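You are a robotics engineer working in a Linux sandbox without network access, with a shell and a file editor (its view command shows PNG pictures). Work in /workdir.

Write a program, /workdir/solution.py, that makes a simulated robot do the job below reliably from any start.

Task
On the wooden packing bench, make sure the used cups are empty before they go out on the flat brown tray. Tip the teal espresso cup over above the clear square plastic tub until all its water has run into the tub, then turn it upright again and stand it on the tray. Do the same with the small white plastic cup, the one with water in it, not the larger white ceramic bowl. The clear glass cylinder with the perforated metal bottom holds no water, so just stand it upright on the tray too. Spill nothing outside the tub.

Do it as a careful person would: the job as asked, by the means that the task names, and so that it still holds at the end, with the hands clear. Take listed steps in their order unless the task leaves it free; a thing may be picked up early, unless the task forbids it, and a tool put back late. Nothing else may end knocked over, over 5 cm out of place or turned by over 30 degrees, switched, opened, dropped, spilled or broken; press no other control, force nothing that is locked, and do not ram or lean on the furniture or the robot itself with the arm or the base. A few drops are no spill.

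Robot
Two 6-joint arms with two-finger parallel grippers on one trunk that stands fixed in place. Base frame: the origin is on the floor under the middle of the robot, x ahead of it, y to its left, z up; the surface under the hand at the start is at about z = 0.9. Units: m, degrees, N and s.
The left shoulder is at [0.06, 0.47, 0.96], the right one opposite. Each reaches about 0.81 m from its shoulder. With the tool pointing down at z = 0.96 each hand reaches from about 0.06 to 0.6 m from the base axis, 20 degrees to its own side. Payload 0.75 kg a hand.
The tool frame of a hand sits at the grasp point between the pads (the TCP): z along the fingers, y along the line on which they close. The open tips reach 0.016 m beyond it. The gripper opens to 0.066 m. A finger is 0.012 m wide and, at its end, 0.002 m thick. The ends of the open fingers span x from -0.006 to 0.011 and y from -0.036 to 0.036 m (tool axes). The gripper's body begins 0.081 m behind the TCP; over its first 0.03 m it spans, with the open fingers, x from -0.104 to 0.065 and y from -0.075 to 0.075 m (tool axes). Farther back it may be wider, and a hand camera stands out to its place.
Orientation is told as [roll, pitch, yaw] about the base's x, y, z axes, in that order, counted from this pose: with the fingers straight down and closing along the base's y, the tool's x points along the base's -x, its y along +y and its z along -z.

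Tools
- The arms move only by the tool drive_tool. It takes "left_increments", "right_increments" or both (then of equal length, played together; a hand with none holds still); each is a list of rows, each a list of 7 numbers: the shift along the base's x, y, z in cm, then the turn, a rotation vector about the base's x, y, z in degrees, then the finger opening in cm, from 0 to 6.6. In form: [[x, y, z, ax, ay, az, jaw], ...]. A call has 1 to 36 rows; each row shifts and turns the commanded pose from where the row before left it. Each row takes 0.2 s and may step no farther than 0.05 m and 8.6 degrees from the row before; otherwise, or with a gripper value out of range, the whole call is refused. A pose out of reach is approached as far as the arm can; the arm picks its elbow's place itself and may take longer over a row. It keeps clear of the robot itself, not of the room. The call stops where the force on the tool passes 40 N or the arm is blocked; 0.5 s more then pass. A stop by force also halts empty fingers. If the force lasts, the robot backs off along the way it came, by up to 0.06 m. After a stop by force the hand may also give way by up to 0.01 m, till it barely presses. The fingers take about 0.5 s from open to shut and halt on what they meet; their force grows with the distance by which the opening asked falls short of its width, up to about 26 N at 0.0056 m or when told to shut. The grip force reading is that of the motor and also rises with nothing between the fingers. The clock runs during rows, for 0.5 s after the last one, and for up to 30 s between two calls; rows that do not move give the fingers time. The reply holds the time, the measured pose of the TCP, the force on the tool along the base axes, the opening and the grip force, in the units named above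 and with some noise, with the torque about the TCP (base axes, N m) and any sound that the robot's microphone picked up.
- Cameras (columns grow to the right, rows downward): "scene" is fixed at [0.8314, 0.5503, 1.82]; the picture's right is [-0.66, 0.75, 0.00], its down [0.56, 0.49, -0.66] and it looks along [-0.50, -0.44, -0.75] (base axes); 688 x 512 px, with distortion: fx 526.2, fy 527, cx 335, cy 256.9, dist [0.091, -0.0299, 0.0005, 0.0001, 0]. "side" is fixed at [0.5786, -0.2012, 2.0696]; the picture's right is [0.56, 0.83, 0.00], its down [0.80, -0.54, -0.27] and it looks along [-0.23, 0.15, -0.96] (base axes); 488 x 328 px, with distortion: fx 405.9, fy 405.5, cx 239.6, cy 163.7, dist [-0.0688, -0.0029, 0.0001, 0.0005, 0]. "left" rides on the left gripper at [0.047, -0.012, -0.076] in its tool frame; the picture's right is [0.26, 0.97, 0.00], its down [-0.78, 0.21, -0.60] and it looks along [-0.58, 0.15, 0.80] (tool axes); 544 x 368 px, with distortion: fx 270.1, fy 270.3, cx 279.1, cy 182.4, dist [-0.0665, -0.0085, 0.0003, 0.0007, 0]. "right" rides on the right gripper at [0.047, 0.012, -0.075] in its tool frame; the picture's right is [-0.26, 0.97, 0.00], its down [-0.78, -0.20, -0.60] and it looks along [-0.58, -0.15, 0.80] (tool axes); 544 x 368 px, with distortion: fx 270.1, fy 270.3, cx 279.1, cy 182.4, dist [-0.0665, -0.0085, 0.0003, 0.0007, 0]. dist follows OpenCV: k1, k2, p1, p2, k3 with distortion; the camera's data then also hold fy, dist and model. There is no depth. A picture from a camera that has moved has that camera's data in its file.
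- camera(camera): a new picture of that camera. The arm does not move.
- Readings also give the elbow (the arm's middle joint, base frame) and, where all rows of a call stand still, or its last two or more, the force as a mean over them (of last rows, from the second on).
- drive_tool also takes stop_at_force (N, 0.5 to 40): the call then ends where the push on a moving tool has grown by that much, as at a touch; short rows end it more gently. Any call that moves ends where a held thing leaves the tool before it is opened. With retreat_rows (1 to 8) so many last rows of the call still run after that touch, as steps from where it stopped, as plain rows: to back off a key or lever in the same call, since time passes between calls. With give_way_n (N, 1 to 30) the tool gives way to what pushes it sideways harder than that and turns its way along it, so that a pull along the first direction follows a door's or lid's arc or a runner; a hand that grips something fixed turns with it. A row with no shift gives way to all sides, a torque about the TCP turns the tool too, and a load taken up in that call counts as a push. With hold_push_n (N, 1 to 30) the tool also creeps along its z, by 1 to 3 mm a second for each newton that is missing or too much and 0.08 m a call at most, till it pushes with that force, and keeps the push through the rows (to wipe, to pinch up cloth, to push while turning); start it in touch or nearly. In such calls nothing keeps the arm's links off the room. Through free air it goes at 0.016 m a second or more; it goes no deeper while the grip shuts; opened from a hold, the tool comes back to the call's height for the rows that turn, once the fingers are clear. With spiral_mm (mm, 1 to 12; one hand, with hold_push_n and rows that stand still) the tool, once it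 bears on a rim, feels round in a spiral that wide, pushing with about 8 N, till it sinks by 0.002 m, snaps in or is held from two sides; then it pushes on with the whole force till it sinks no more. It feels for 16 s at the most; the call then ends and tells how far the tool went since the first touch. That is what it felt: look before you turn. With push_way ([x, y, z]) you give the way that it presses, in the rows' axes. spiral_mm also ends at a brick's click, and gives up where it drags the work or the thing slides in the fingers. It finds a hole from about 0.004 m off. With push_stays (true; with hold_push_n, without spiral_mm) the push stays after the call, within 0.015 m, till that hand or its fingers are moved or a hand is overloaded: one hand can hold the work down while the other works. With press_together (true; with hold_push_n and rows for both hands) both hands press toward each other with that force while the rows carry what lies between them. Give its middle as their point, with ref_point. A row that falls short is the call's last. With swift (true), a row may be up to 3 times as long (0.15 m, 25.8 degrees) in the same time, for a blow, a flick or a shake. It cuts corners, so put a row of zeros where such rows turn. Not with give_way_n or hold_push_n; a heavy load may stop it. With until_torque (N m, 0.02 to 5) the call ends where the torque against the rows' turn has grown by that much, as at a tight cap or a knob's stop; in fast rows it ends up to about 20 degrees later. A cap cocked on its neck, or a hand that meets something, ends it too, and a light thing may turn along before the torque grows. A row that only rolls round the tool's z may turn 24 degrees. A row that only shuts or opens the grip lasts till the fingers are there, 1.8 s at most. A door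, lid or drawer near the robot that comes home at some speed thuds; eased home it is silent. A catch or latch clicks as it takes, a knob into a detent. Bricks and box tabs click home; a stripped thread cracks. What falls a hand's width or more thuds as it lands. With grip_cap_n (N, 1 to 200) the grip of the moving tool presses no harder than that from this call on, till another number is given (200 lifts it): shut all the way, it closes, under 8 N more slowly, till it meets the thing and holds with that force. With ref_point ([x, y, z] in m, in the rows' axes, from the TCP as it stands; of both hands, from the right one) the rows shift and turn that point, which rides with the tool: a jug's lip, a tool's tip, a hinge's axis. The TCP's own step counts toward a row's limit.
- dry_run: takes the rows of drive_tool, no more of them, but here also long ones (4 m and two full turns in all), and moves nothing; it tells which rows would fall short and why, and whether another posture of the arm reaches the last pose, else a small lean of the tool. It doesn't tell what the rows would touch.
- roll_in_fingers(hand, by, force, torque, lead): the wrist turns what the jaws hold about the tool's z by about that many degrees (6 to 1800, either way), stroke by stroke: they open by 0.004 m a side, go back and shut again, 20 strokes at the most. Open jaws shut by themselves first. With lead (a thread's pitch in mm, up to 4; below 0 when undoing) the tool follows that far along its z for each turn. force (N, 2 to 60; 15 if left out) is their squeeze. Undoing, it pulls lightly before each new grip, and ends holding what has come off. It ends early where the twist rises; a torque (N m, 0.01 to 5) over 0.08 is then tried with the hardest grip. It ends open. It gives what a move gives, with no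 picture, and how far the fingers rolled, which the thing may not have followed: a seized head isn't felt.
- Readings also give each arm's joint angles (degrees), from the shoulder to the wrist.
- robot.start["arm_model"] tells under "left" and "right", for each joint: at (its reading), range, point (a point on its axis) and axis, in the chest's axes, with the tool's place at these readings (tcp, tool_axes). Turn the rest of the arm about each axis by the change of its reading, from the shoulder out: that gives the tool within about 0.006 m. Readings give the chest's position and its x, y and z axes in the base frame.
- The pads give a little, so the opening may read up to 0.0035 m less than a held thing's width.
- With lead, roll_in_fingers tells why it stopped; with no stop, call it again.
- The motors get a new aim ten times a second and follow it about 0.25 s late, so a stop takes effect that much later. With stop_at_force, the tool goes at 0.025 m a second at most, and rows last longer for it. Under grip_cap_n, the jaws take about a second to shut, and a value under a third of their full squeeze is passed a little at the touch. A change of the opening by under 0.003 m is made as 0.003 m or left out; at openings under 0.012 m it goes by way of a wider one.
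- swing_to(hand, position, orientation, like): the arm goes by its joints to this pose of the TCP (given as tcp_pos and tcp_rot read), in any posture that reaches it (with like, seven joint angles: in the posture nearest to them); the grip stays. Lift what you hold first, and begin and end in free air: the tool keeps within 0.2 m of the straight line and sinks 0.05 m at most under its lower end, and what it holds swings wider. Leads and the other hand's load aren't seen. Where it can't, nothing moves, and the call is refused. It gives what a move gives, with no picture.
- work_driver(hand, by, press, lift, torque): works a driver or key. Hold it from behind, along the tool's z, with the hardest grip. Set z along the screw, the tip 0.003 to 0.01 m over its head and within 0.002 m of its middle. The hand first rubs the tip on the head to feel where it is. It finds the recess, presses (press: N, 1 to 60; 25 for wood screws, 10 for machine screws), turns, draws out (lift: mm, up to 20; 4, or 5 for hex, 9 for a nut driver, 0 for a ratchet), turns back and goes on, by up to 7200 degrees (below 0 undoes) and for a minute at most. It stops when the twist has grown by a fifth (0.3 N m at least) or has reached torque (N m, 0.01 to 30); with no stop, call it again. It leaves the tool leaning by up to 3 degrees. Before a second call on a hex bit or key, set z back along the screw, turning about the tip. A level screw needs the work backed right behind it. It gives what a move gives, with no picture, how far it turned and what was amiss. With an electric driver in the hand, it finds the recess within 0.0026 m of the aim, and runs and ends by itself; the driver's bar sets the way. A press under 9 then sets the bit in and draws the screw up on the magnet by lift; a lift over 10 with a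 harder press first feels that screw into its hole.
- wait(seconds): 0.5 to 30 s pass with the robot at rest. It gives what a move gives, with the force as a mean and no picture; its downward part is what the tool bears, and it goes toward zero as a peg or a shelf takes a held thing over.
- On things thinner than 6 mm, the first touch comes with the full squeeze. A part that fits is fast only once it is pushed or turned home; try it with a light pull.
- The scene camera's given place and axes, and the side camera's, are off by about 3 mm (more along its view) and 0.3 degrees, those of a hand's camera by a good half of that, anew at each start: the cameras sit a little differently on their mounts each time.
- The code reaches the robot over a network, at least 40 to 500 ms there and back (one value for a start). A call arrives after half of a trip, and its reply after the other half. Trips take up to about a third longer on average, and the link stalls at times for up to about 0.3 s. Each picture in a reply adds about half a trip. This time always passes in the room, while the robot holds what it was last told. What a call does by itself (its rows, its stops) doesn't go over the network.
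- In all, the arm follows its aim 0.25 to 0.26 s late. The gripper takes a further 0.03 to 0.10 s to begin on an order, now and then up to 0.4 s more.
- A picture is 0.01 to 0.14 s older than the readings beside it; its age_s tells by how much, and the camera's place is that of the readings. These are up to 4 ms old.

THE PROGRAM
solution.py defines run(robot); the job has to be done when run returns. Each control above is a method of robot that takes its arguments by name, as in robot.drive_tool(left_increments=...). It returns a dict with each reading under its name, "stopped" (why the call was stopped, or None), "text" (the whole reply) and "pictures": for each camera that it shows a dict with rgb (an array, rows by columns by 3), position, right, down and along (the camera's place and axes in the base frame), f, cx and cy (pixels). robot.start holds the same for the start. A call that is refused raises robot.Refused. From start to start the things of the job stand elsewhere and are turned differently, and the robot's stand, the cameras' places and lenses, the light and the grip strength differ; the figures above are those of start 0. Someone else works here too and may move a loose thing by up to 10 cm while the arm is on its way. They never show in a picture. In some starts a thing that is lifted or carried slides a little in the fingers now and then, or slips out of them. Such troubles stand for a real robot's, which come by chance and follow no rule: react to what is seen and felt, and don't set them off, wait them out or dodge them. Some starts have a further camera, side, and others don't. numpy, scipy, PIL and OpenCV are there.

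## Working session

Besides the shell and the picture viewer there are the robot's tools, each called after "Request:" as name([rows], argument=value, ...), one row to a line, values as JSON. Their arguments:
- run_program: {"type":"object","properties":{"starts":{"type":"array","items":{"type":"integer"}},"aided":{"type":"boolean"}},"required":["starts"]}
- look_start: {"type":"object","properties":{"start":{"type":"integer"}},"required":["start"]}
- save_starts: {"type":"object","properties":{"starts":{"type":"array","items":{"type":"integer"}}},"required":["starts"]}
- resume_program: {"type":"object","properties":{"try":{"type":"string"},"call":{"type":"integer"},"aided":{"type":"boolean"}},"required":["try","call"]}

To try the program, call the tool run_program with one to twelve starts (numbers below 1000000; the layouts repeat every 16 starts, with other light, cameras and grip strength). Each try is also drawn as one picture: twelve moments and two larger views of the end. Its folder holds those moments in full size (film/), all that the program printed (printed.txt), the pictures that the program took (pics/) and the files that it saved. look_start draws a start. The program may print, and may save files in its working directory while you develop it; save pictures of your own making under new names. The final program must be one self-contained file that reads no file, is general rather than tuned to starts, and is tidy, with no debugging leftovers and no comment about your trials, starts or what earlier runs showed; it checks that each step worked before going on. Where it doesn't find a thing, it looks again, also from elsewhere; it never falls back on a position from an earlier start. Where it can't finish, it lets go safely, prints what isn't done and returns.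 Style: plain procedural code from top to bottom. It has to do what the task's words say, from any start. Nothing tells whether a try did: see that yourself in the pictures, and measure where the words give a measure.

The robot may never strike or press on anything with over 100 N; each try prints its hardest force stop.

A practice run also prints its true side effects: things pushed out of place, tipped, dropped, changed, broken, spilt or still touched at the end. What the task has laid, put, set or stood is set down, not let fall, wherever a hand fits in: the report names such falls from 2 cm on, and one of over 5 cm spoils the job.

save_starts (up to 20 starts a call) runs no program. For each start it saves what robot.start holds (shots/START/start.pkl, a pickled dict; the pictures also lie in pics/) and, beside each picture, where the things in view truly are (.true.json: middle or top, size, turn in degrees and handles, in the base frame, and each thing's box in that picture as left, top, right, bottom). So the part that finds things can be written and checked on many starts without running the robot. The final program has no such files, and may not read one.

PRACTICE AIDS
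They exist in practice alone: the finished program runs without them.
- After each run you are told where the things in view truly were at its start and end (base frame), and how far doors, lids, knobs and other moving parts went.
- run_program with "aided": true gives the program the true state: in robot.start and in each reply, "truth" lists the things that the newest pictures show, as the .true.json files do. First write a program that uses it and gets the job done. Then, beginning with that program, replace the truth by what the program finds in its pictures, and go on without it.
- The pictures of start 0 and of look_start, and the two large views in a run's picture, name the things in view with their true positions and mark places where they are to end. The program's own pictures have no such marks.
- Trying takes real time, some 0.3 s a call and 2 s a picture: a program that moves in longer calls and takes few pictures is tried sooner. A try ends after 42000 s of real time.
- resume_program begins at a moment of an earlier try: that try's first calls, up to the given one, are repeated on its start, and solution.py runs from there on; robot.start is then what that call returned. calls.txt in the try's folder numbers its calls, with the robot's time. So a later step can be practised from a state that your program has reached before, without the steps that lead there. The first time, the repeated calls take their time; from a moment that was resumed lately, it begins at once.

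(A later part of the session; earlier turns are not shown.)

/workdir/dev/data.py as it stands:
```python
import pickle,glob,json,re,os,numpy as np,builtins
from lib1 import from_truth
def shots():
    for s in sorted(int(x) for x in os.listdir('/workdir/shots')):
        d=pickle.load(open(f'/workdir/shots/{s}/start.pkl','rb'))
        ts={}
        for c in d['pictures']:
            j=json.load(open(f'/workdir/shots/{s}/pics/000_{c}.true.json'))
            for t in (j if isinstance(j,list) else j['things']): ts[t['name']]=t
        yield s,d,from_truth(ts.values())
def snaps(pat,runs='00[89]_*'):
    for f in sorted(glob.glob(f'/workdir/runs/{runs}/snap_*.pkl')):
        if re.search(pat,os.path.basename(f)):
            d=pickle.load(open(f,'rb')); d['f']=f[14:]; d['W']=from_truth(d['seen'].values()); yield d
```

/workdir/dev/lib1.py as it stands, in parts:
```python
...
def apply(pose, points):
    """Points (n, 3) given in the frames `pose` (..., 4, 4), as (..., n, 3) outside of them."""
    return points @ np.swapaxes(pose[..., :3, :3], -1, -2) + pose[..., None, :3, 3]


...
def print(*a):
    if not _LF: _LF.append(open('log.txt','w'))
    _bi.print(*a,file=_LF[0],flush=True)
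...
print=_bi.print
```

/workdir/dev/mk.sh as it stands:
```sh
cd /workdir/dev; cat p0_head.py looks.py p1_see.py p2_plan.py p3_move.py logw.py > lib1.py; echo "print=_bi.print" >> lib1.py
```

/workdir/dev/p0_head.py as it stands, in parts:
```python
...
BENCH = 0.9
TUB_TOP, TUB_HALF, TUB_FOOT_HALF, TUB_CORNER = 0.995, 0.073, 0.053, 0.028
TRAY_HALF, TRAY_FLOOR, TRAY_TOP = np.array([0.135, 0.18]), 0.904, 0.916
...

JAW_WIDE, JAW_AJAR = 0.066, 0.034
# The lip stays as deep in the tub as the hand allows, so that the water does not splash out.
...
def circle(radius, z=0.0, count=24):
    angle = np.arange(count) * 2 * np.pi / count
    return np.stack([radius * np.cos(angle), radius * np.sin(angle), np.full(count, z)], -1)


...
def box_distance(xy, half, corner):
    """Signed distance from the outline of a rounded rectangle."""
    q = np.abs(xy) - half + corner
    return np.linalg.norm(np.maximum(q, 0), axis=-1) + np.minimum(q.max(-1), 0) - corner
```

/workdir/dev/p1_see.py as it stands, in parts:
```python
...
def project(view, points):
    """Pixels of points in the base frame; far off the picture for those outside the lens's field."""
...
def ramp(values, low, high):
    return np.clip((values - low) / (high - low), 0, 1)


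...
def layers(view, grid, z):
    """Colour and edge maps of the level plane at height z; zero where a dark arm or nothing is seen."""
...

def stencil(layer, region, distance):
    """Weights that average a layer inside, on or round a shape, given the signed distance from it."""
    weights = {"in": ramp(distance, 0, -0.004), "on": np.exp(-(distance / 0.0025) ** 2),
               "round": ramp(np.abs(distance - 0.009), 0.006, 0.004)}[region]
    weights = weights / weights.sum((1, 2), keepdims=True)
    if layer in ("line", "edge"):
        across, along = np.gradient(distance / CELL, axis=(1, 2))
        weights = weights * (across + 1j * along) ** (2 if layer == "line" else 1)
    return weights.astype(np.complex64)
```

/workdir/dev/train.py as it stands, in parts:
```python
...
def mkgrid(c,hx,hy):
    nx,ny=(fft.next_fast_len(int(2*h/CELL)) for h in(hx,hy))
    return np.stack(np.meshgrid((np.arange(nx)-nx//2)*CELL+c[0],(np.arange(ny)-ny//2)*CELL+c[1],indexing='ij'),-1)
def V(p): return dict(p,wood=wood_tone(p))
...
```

View /workdir/dev/m1.png

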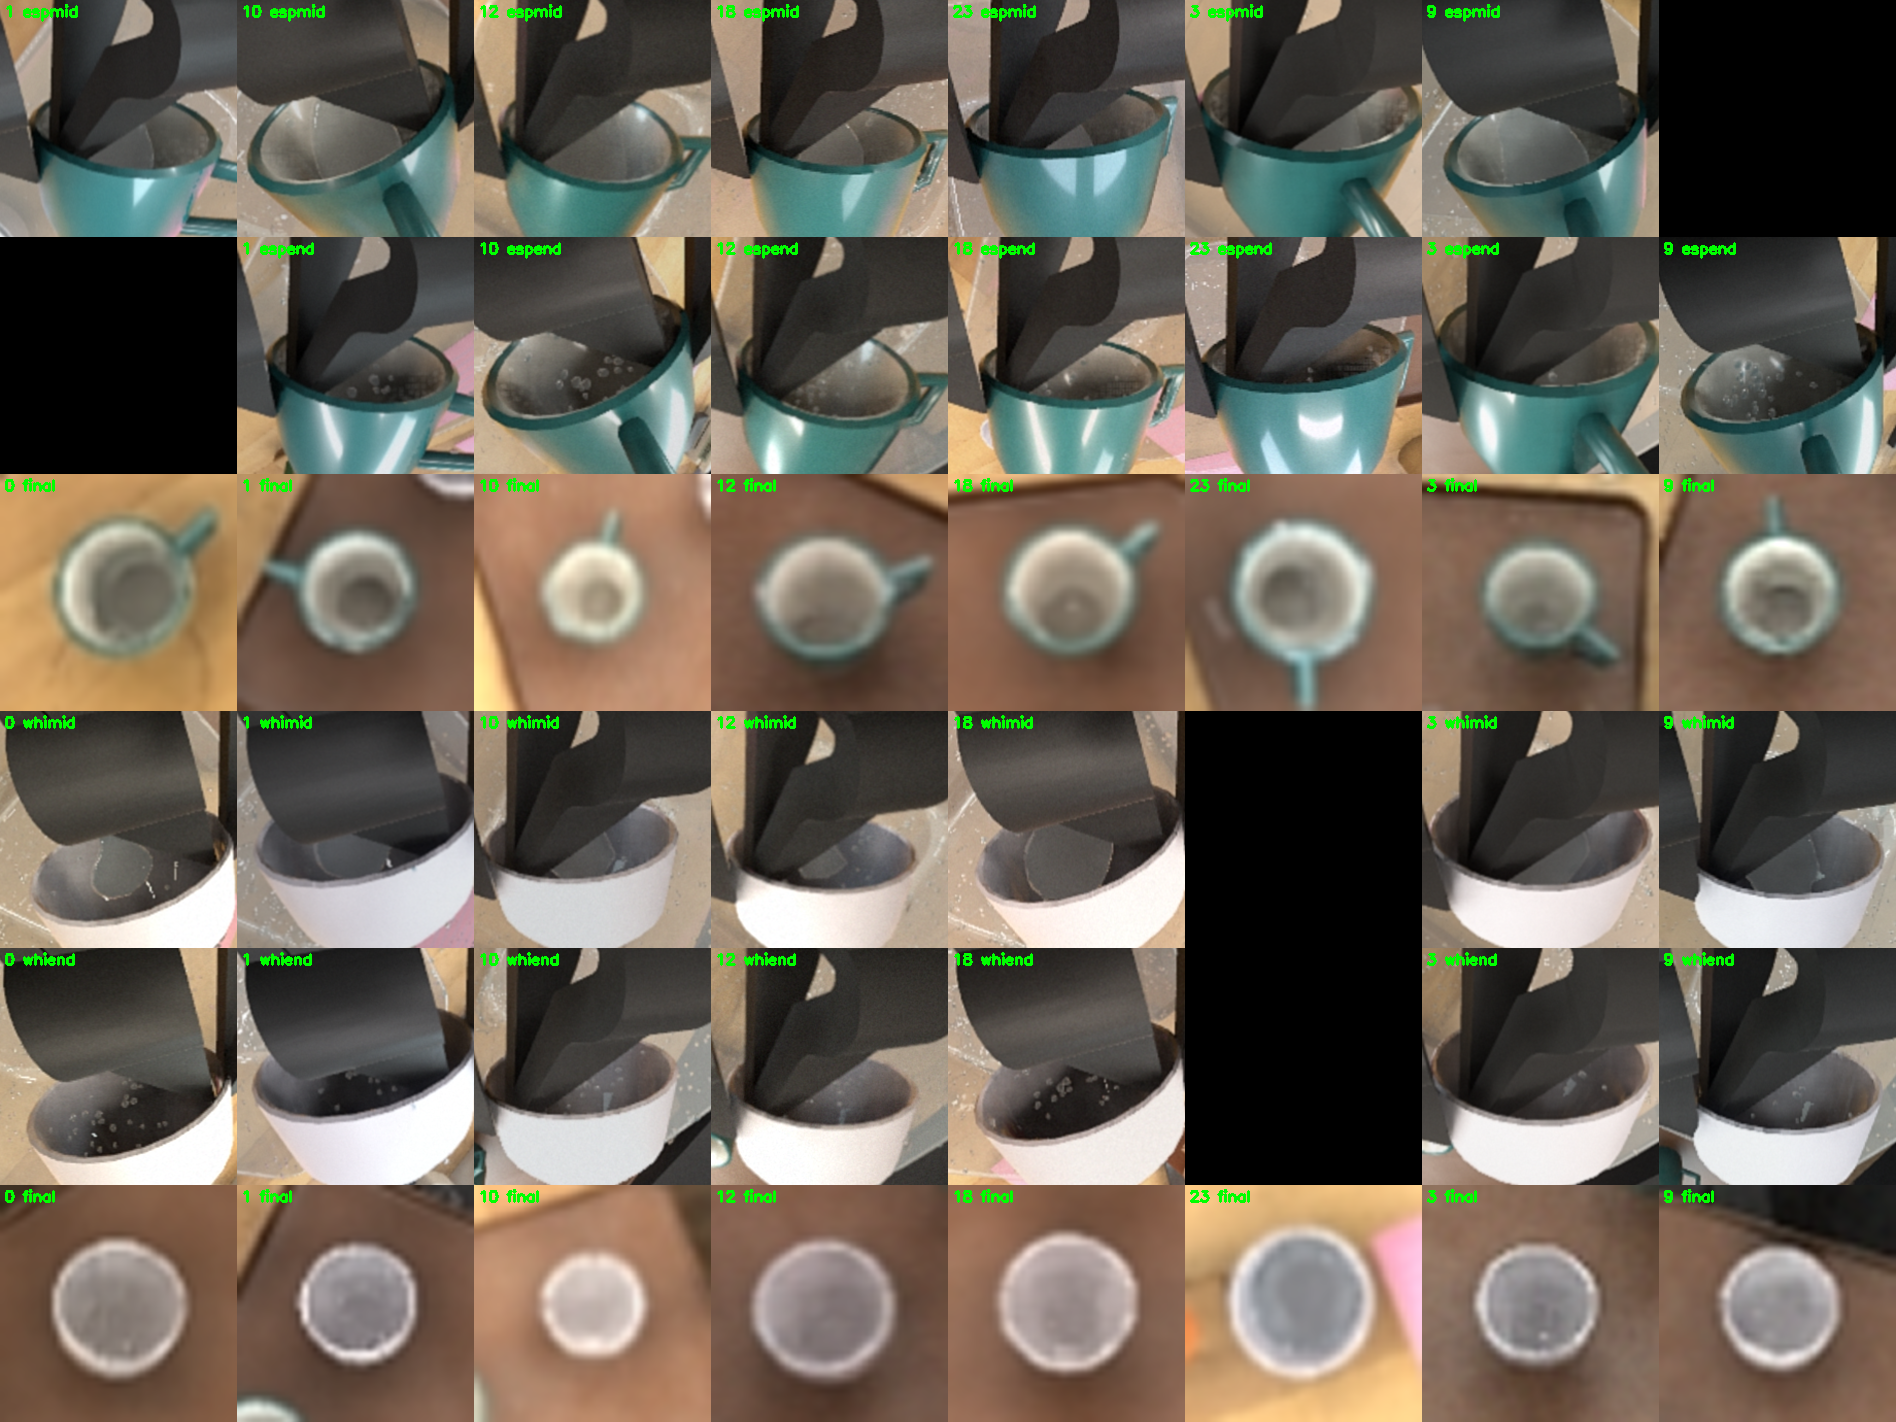

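```bash
cd /workdir/dev; cat > looks.py <<'E'
E
python3 - <<'E'
s=open('p0_head.py').read()
s=s.replace('''JAW_WIDE, JAW_AJAR''','''# How each thing looks: its level outlines (height, half size, corner radius), each with the weights of
# colour layers inside, on and round it. A weighted sum of 1 is a sure sight; under FAINT it is none.
LOOKS = {
    "tray": [(0.014, TRAY_HALF, 0.02, {"line on": 2.7, "wood in": -0.7, "wood round": 0.3, "misty in": -1.0,
                                       "brown in": 0.7, "brown round": -1.5})],
    "tub": [(0.095, TUB_HALF, TUB_CORNER, {"line on": 1.6, "edge on": 0.4, "wood in": -0.9, "grey on": 0.3}),
            (0.003, TUB_FOOT_HALF, TUB_CORNER, {"line on": 0.7, "edge on": 0.6, "wood in": -0.65, "white round": -0.4,
                                                "grey in": 0.25})],
    "espresso cup": [(0.056, 0.0295, 0.0295, {"line on": 0.6, "teal on": 2.2, "teal in": -0.7, "white in": 0.2,
                                              "white round": -0.2, "grey on": 0.4, "lilac in": -0.2}),
                     (0.004, 0.022, 0.022, {"wood in": -0.45, "misty in": -0.5, "teal in": 0.2, "lilac in": -0.2})],
    "white cup": [(0.045, 0.032, 0.032, {"line on": 0.3, "white on": 0.6, "grey on": -0.85, "grey in": 0.6,
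                                         "lilac in": 0.45, "lilac round": -0.3, "white round": -0.25}),
                  (0.004, 0.024, 0.024, {"grey on": 0.25, "wood in": -0.1})],
    "glass": [(0.085, 0.035, 0.035, {"line on": 0.75, "misty in": -0.1}),
              (0.004, 0.034, 0.034, {"line on": 0.25, "edge on": 0.8, "white in": 0.85, "white on": 0.3, "grey on": 0.5,
                                     "grey in": -1.3, "white round": -1.6, "teal on": -1.2, "wood in": -0.2,
                                     "lilac in": -0.25})],
}
FAINT = 0.65
CELL = 0.0025

JAW_WIDE, JAW_AJAR''',1)
open('p0_head.py','w').write(s)
s=open('p1_see.py').read()
s=s[:s.index('def stencil')]+'''def stencil(layer, region, distance):
    """Weights that average a layer inside, on or round a shape, given the signed distance from it."""
    if region == "in":
        weights = ramp(distance, 0, -0.004)
    elif region == "on":
        weights = ramp(np.abs(distance), 0.0042, 0.0005)
    else:
        weights = ramp(np.abs(distance - 0.009), 0.006, 0.004)
    weights /= weights.sum((1, 2), keepdims=True)
    if layer in ("line", "edge"):
        across, along = np.gradient(distance / CELL, axis=(1, 2))
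        weights = weights * (across + 1j * along) ** (2 if layer == "line" else 1)
    return weights


def match(views, name, grid, yaws, rise=0.0):
    """For each view, how much each (yaw, row, column) of the grid looks like the place of the thing."""
    rows, columns = (fft.fftfreq(size, 1 / (size * CELL)) for size in grid.shape[:2])
    offsets = ((rows[:, None] + 1j * columns) * np.exp(-1j * np.radians(yaws))[:, None, None]).astype(np.complex64)
    scores = np.zeros((len(views), *offsets.shape))
    for level, (height, half, corner, weights) in enumerate(LOOKS[name]):
        distance = box_distance(offsets[..., None].view(np.float32), np.float32(half), corner)
        filters = {}
        for term, weight in weights.items():
            layer, region = term.split()
            filters[layer] = filters.get(layer, 0) + weight * stencil(layer, region, distance)
        filters = {layer: fft.fft2(image).conj() for layer, image in filters.items()}
        for view, score in zip(views, scores):
            maps = layers(view, grid, BENCH + height + rise)
            response = fft.ifft2(sum(fft.fft2(maps[layer]) * filters[layer] for layer in filters)).real
            # A camera's axes are not exact, so a foot may appear a little beside its rim.
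            slack = 1 + 2 * level * view["slack"]
            score += ndimage.maximum_filter(response, (1, slack, slack))
    return scores


'''
open('p1_see.py','w').write(s)
E
sh mk.sh; cat > zs.py <<'E'
from train import *
ims=[]
n={'e':'espresso cup','w':'white cup','g':'glass'}[sys.argv[1]]
pat={'e':'right_esp(far|near)','w':'right_whi(far|near)','g':'left_gla(far|near)'}[sys.argv[1]]
for d in list(snaps(pat,'013*')):
    if len(ims)>=32: break
    v=dict(V(d['pic']),slack=3); P=d['W'][n]; g=mkgrid(P[:2,3],.09,.09); Z_=np.arange(-20,21,4)/1e3; R=[]
    t=time.time()
    for dz in Z_:
        s=match([v],n,g,np.array([0.]),dz)[0,0]; s[np.linalg.norm(g-P[:2,3],axis=-1)>.045]=0; i=np.unravel_index(s.argmax(),s.shape); R.append((s[i],g[i]))
    t=(time.time()-t)/len(Z_)
    k=np.argmax([r[0] for r in R]); print(d['f'][9:-4],np.round([r[0] for r in R],2),Z_[k],((R[k][1]-P[:2,3])*1e3).round(),((R[5][1]-P[:2,3])*1e3).round(),'%.3f'%t)
    im=np.ascontiguousarray(v['rgb'][...,::-1])
    for j,col in((5,(0,0,255)),(k,(0,255,0))):
        for x,y in zip(*project(v,circle(LOOKS[n][0][1],P[2,3]+Z_[j],36)+[*R[j][1],0])): cv2.circle(im,(int(x),int(y)),1,col,-1)
    u,w=project(v,np.array([*R[k][1],P[2,3]+Z_[k]])); ims.append(cv2.resize(cv2.getRectSubPix(im,(200,200),(float(u),float(w))),(236,236))[::-1,::-1])
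while len(ims)%8: ims.append(0*ims[0])
cv2.imwrite('m1.png',np.vstack([np.hstack(ims[i:i+8]) for i in range(0,len(ims),8)]))
E
python3 zs.py e; cp m1.png m2.png; python3 zs.py w; python3 -c "
import cv2,numpy as np
cv2.imwrite('m1.png',np.vstack([cv2.imread('m2.png'),cv2.imread('m1.png')]))"
```

```text
0/snap_002_right_espfar [1.16 1.15 1.18 1.21 1.34 1.56 1.78 1.6  1.23 0.94 0.7 ] 0.004 [8. 3.] [ 8. -5.] 0.006
0/snap_006_right_espnear [1.25 1.07 1.06 1.08 1.11 1.29 1.39 0.94 0.55 0.25 0.24] 0.004 [5. 5.] [ 8. -5.] 0.005
0/snap_012_right_espfar [1.06 1.14 1.18 1.24 1.36 1.62 1.86 1.7  1.32 1.02 0.76] 0.004 [8. 3.] [ 8. -8.] 0.005
0/snap_016_right_espnear [1.21 1.02 1.   1.09 1.09 1.25 1.35 0.99 0.62 0.28 0.18] 0.004 [5. 5.] [ 8. -5.] 0.005
0/snap_022_right_espfar [1.03 1.1  1.17 1.21 1.3  1.55 1.84 1.73 1.33 1.04 0.75] 0.004 [8. 0.] [10. -8.] 0.005
0/snap_026_right_espnear [1.21 1.04 0.96 1.06 1.09 1.3  1.46 1.01 0.59 0.33 0.14] 0.004 [5. 5.] [ 8. -5.] 0.006
0/snap_032_right_espfar [0.97 1.02 1.08 1.12 1.24 1.45 1.72 1.61 1.27 0.99 0.7 ] 0.004 [8. 3.] [10. -8.] 0.005
0/snap_036_right_espnear [1.25 1.03 0.96 1.08 1.09 1.31 1.46 1.04 0.63 0.28 0.19] 0.004 [5. 5.] [ 8. -5.] 0.006
0/snap_042_right_espfar [0.95 0.99 1.04 1.09 1.16 1.35 1.6  1.53 1.26 0.98 0.75] 0.004 [8. 3.] [10. -5.] 0.005
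0/snap_046_right_espnear [1.02 0.88 0.91 0.96 1.01 1.21 1.41 0.97 0.67 0.37 0.17] 0.004 [5. 5.] [10. -5.] 0.005
1/snap_002_right_espfar [1.26 1.24 1.3  1.41 1.6  1.73 1.83 1.73 1.52 1.21 1.03] 0.004 [ 2. -5.] [ 7. -3.] 0.005
1/snap_006_right_espnear [1.08 1.11 1.14 1.15 1.24 1.43 1.46 1.19 0.88 0.65 0.53] 0.004 [ 0. -8.] [ 5. -5.] 0.005
10/snap_002_right_espfar [1.3  1.3  1.32 1.33 1.36 1.46 1.59 1.74 1.64 1.38 1.08] 0.008 [8. 0.] [8. 8.] 0.005
10/snap_006_right_espnear [1.15 1.16 1.17 1.18 1.21 1.27 1.39 1.44 1.16 0.86 0.67] 0.008 [ 8. -3.] [5. 5.] 0.006
12/snap_002_right_espfar [1.33 1.41 1.51 1.63 1.76 1.76 1.63 1.33 1.12 0.94 0.81] -0.004 [5. 5.] [3. 0.] 0.005
12/snap_006_right_espnear [1.19 1.23 1.33 1.41 1.54 1.5  1.27 0.96 0.79 0.63 0.51] -0.004 [5. 3.] [3. 0.] 0.005
18/snap_002_right_espfar [1.93 2.11 2.09 1.99 1.7  1.39 1.16 0.97 0.77 0.69 0.59] -0.016 [-3.  3.] [ -8. -10.] 0.005
18/snap_006_right_espnear [1.45 1.64 1.72 1.62 1.3  1.02 0.75 0.62 0.53 0.45 0.41] -0.012 [-3.  5.] [-8. -5.] 0.005
23/snap_002_right_espfar [1.1  1.15 1.25 1.29 1.34 1.4  1.6  1.79 1.72 1.36 1.  ] 0.008 [ 3. -3.] [15.  8.] 0.005
23/snap_006_right_espnear [0.98 1.07 1.13 1.18 1.22 1.32 1.48 1.39 0.94 0.59 0.48] 0.004 [ 5. -3.] [13.  3.] 0.005
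3/snap_002_right_espfar [1.43 1.54 1.74 1.96 2.09 1.94 1.65 1.35 1.15 0.98 0.8 ] -0.004 [ 3. 10.] [ 5. 15.] 0.005
3/snap_006_right_espnear [1.23 1.3  1.37 1.56 1.66 1.42 1.07 0.88 0.76 0.62 0.48] -0.004 [ 3. 10.] [ 5. 15.] 0.005
9/snap_002_right_espfar [1.46 1.56 1.75 1.84 1.85 1.57 1.28 1.08 0.9  0.78 0.66] -0.004 [-5.  5.] [-8.  3.] 0.005
9/snap_006_right_espnear [1.23 1.24 1.34 1.57 1.56 1.39 1.13 0.9  0.72 0.6  0.47] -0.008 [3. 5.] [-5.  3.] 0.005
0/snap_052_right_whifar [1.33 1.35 1.31 1.21 1.07 0.97 0.88 0.8  0.72 0.67 0.62] -0.016 [-3.  5.] [ -8. -13.] 0.005
0/snap_056_right_whinear [1.09 1.2  1.18 1.1  0.94 0.84 0.75 0.66 0.58 0.52 0.5 ] -0.016 [-3.  8.] [-8. -8.] 0.005
1/snap_043_right_whifar [1.09 1.16 1.28 1.39 1.42 1.38 1.26 1.13 1.01 0.92 0.81] -0.004 [ 5. -3.] [ 2. -3.] 0.005
1/snap_047_right_whinear [0.66 0.71 0.77 0.84 0.92 0.9  0.79 0.68 0.58 0.48 0.4 ] -0.004 [ 5. -3.] [ 0. -5.] 0.005
10/snap_043_right_whifar [1.28 1.39 1.46 1.45 1.34 1.18 1.05 0.94 0.85 0.75 0.66] -0.012 [10. -2.] [-3.  7.] 0.005
10/snap_047_right_whinear [0.86 0.96 1.06 1.11 1.05 0.93 0.81 0.7  0.6  0.53 0.47] -0.008 [ 8. -5.] [0. 2.] 0.005
12/snap_043_right_whifar [1.2  1.3  1.31 1.27 1.15 1.03 0.91 0.81 0.72 0.64 0.58] -0.012 [8. 0.] [-5. -3.] 0.005
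12/snap_047_right_whinear [0.83 0.93 0.99 0.99 0.89 0.77 0.67 0.59 0.51 0.44 0.41] -0.012 [10.  0.] [-5. -3.] 0.005
18/snap_043_right_whifar [1.48 1.57 1.58 1.55 1.44 1.27 1.14 1.02 0.91 0.83 0.75] -0.012 [5. 0.] [-8. -5.] 0.005
18/snap_047_right_whinear [1.17 1.23 1.28 1.27 1.17 1.02 0.89 0.78 0.68 0.59 0.52] -0.012 [5. 5.] [-5.  0.] 0.005
23/snap_043_right_whifar [0.91 1.05 1.09 1.14 1.22 1.29 1.31 1.15 0.96 0.77 0.64] 0.004 [ 5. -3.] [10.  3.] 0.005
23/snap_047_right_whinear [0.32 0.43 0.51 0.5  0.59 0.67 0.66 0.49 0.38 0.26 0.2 ] 0.0 [10.  0.] [10.  0.] 0.005
23/snap_056_right_whifar [0.55 0.77 0.81 0.83 0.87 0.91 0.93 0.87 0.71 0.6  0.46] 0.004 [ 5. -3.] [12.  3.] 0.005
23/snap_060_right_whinear [0.25 0.36 0.44 0.44 0.52 0.58 0.57 0.48 0.38 0.31 0.22] 0.0 [10.  0.] [10.  0.] 0.005
23/snap_069_right_whifar [0.58 0.78 0.81 0.83 0.85 0.88 0.92 0.84 0.71 0.6  0.46] 0.004 [ 5. -3.] [12.  5.] 0.004
23/snap_073_right_whinear [0.23 0.34 0.44 0.43 0.47 0.55 0.58 0.47 0.37 0.26 0.16] 0.004 [ 2. -5.] [10.  0.] 0.004
23/snap_082_right_whifar [0.6  0.84 0.88 0.9  0.96 1.03 1.03 0.91 0.72 0.58 0.5 ] 0.004 [ 5. -3.] [12.  5.] 0.005
23/snap_086_right_whinear [0.28 0.38 0.4  0.4  0.43 0.48 0.52 0.47 0.4  0.31 0.19] 0.004 [ 2. -5.] [10.  0.] 0.004
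23/snap_095_right_whifar [0.36 0.54 0.67 0.69 0.72 0.75 0.76 0.73 0.63 0.51 0.36] 0.004 [5. 0.] [12. 10.] 0.004
23/snap_099_right_whinear [0.3  0.38 0.43 0.42 0.5  0.58 0.6  0.5  0.42 0.28 0.2 ] 0.004 [ 2. -5.] [10.  3.] 0.005
3/snap_043_right_whifar [0.99 1.01 1.09 1.18 1.27 1.31 1.25 1.12 1.   0.88 0.77] 0.0 [-2.  0.] [-2.  0.] 0.004
3/snap_047_right_whinear [0.59 0.62 0.69 0.76 0.82 0.9  0.87 0.74 0.63 0.51 0.44] 0.0 [-2.  0.] [-2.  0.] 0.005
9/snap_043_right_whifar [1.56 1.55 1.5  1.33 1.17 1.03 0.94 0.85 0.78 0.71 0.65] -0.02 [12.  8.] [-7. -3.] 0.005
9/snap_047_right_whinear [1.17 1.24 1.21 1.12 0.96 0.83 0.73 0.64 0.55 0.48 0.42] -0.016 [12.  5.] [-2.  0.] 0.004
```

View /workdir/dev/m1.png

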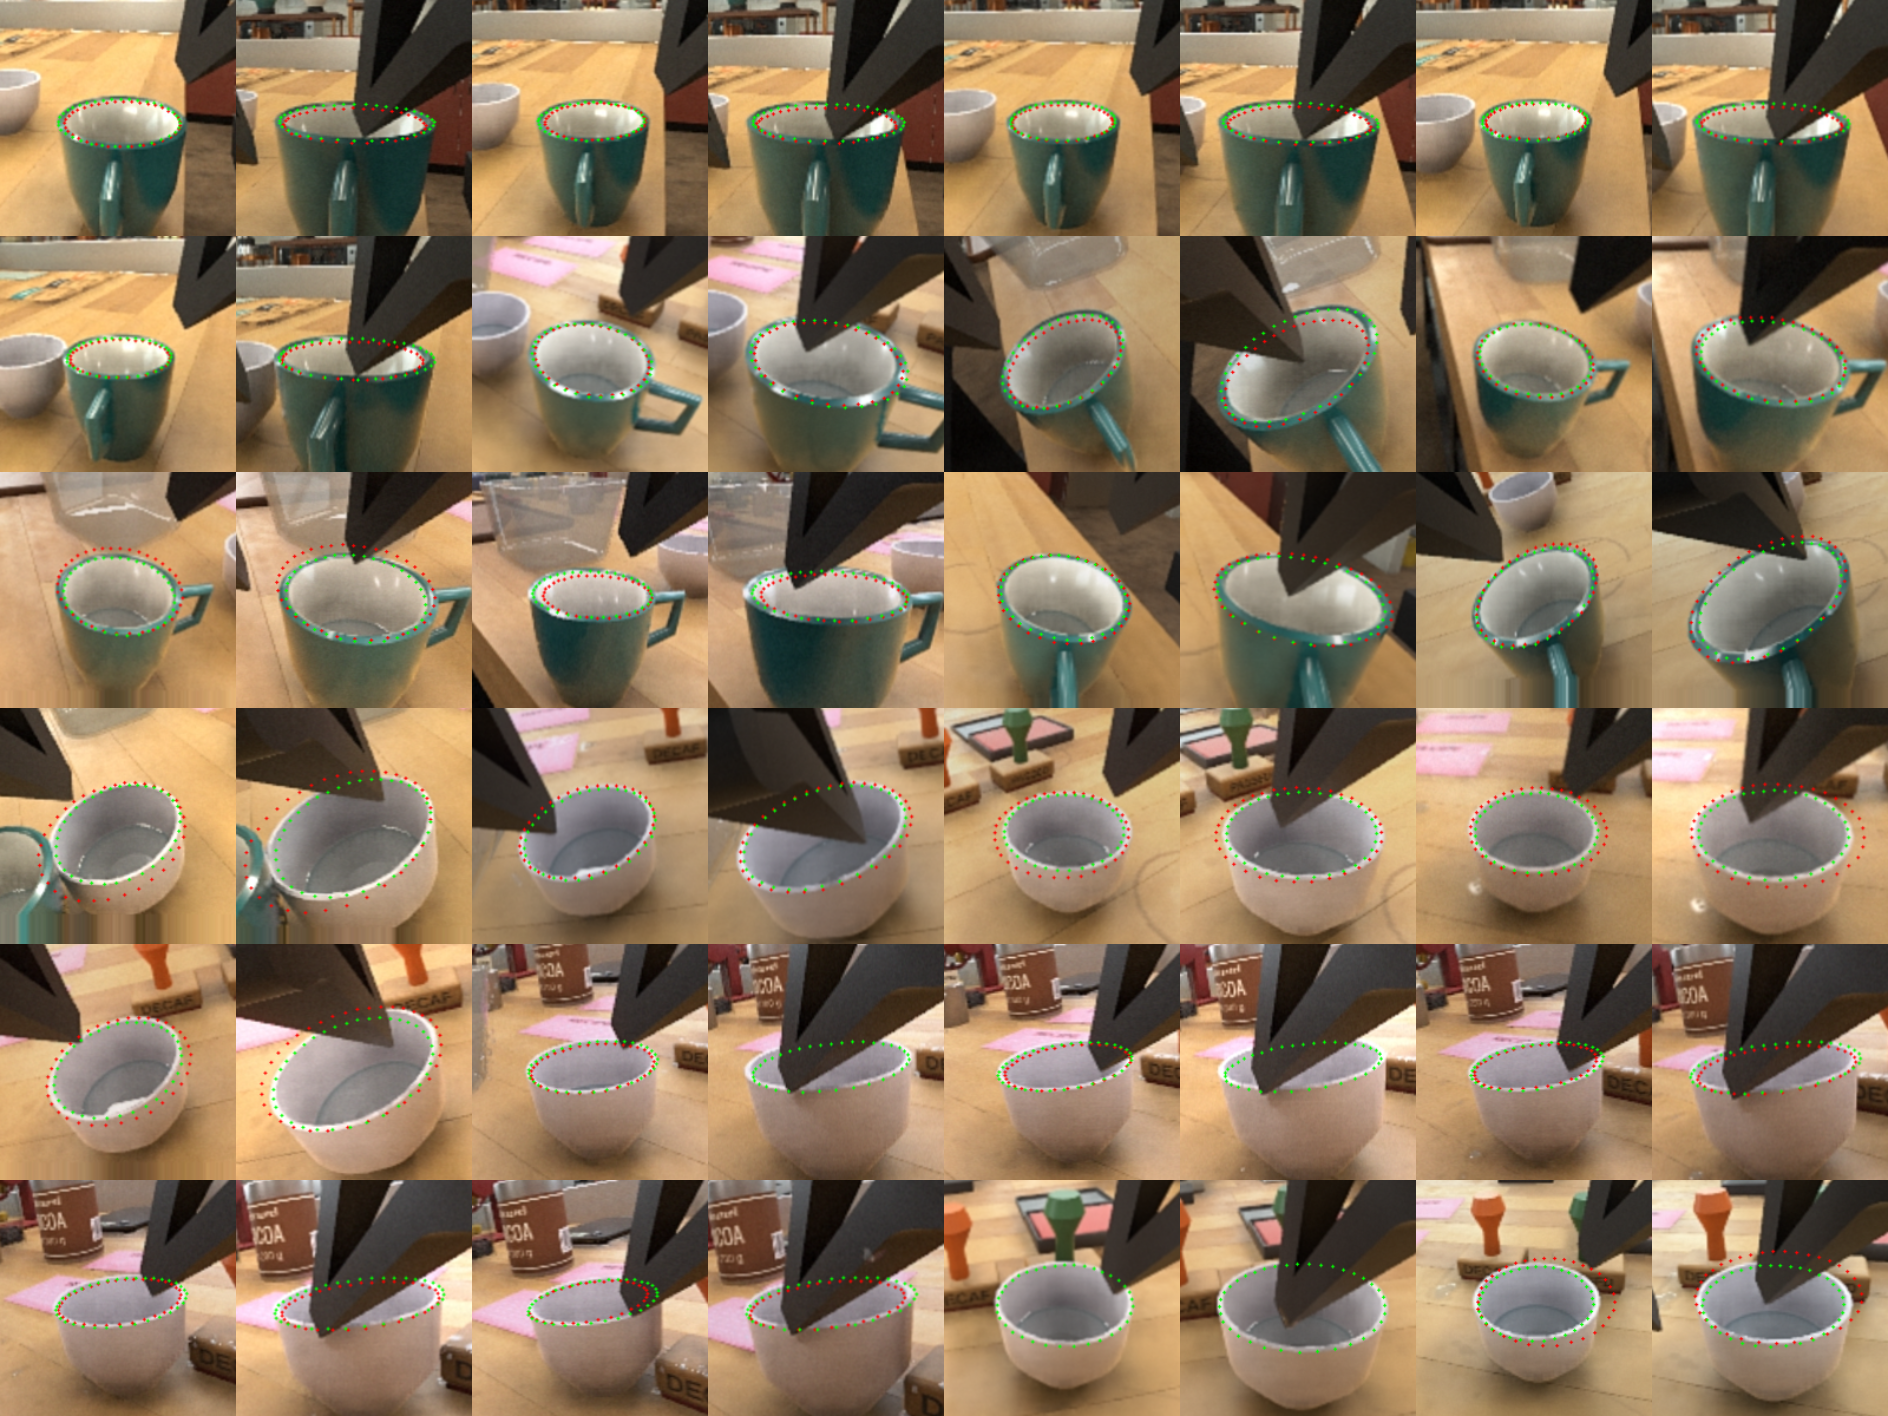

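```bash
cd /workdir/dev; python3 - <<'E'
from train import *
ims=[]
L=np.array([(0.034,0,-0.009),(0.042,0,-0.009),(0.049,0,-0.009),(0.055,0,-0.01),(0.053,0,-0.02),(0.051,0,-0.03),(0.048,0,-0.04),(0.04,0,-0.041),(0.031,0,-0.042)])
for s in (1,12,18,23):
    d=next(snaps('right_espfar',f'013_start{s}')); v=dict(V(d['pic']),slack=3); P=d['W']['espresso cup']; g=mkgrid(P[:2,3],.09,.09); R=[]
    for dz in np.arange(-20,21,2)/1e3:
        sc=match([v],'espresso cup',g,np.array([0.]),dz)[0,0]; i=np.unravel_index(sc.argmax(),sc.shape); R.append((sc[i],*g[i],P[2,3]+dz))
    P[:3,3]=max(R)[1:]
    # the picture on the upright plane through the handle
    r,z=np.meshgrid(np.arange(-.04,.07,.00025),np.arange(.015,-.07,-.00025))
    im=cv2.remap(v['rgb'][...,::-1],*project(v,apply(P,np.stack([r,0*r,z],-1))),cv2.INTER_CUBIC)
    for x,_,y in L: cv2.circle(im,(int((x+.04)/.00025),int((.015-y)/.00025)),2,(0,0,255),-1)
    ims.append(im)
cv2.imwrite('m1.png',np.hstack(ims))
E
```

```text
(no output)
```

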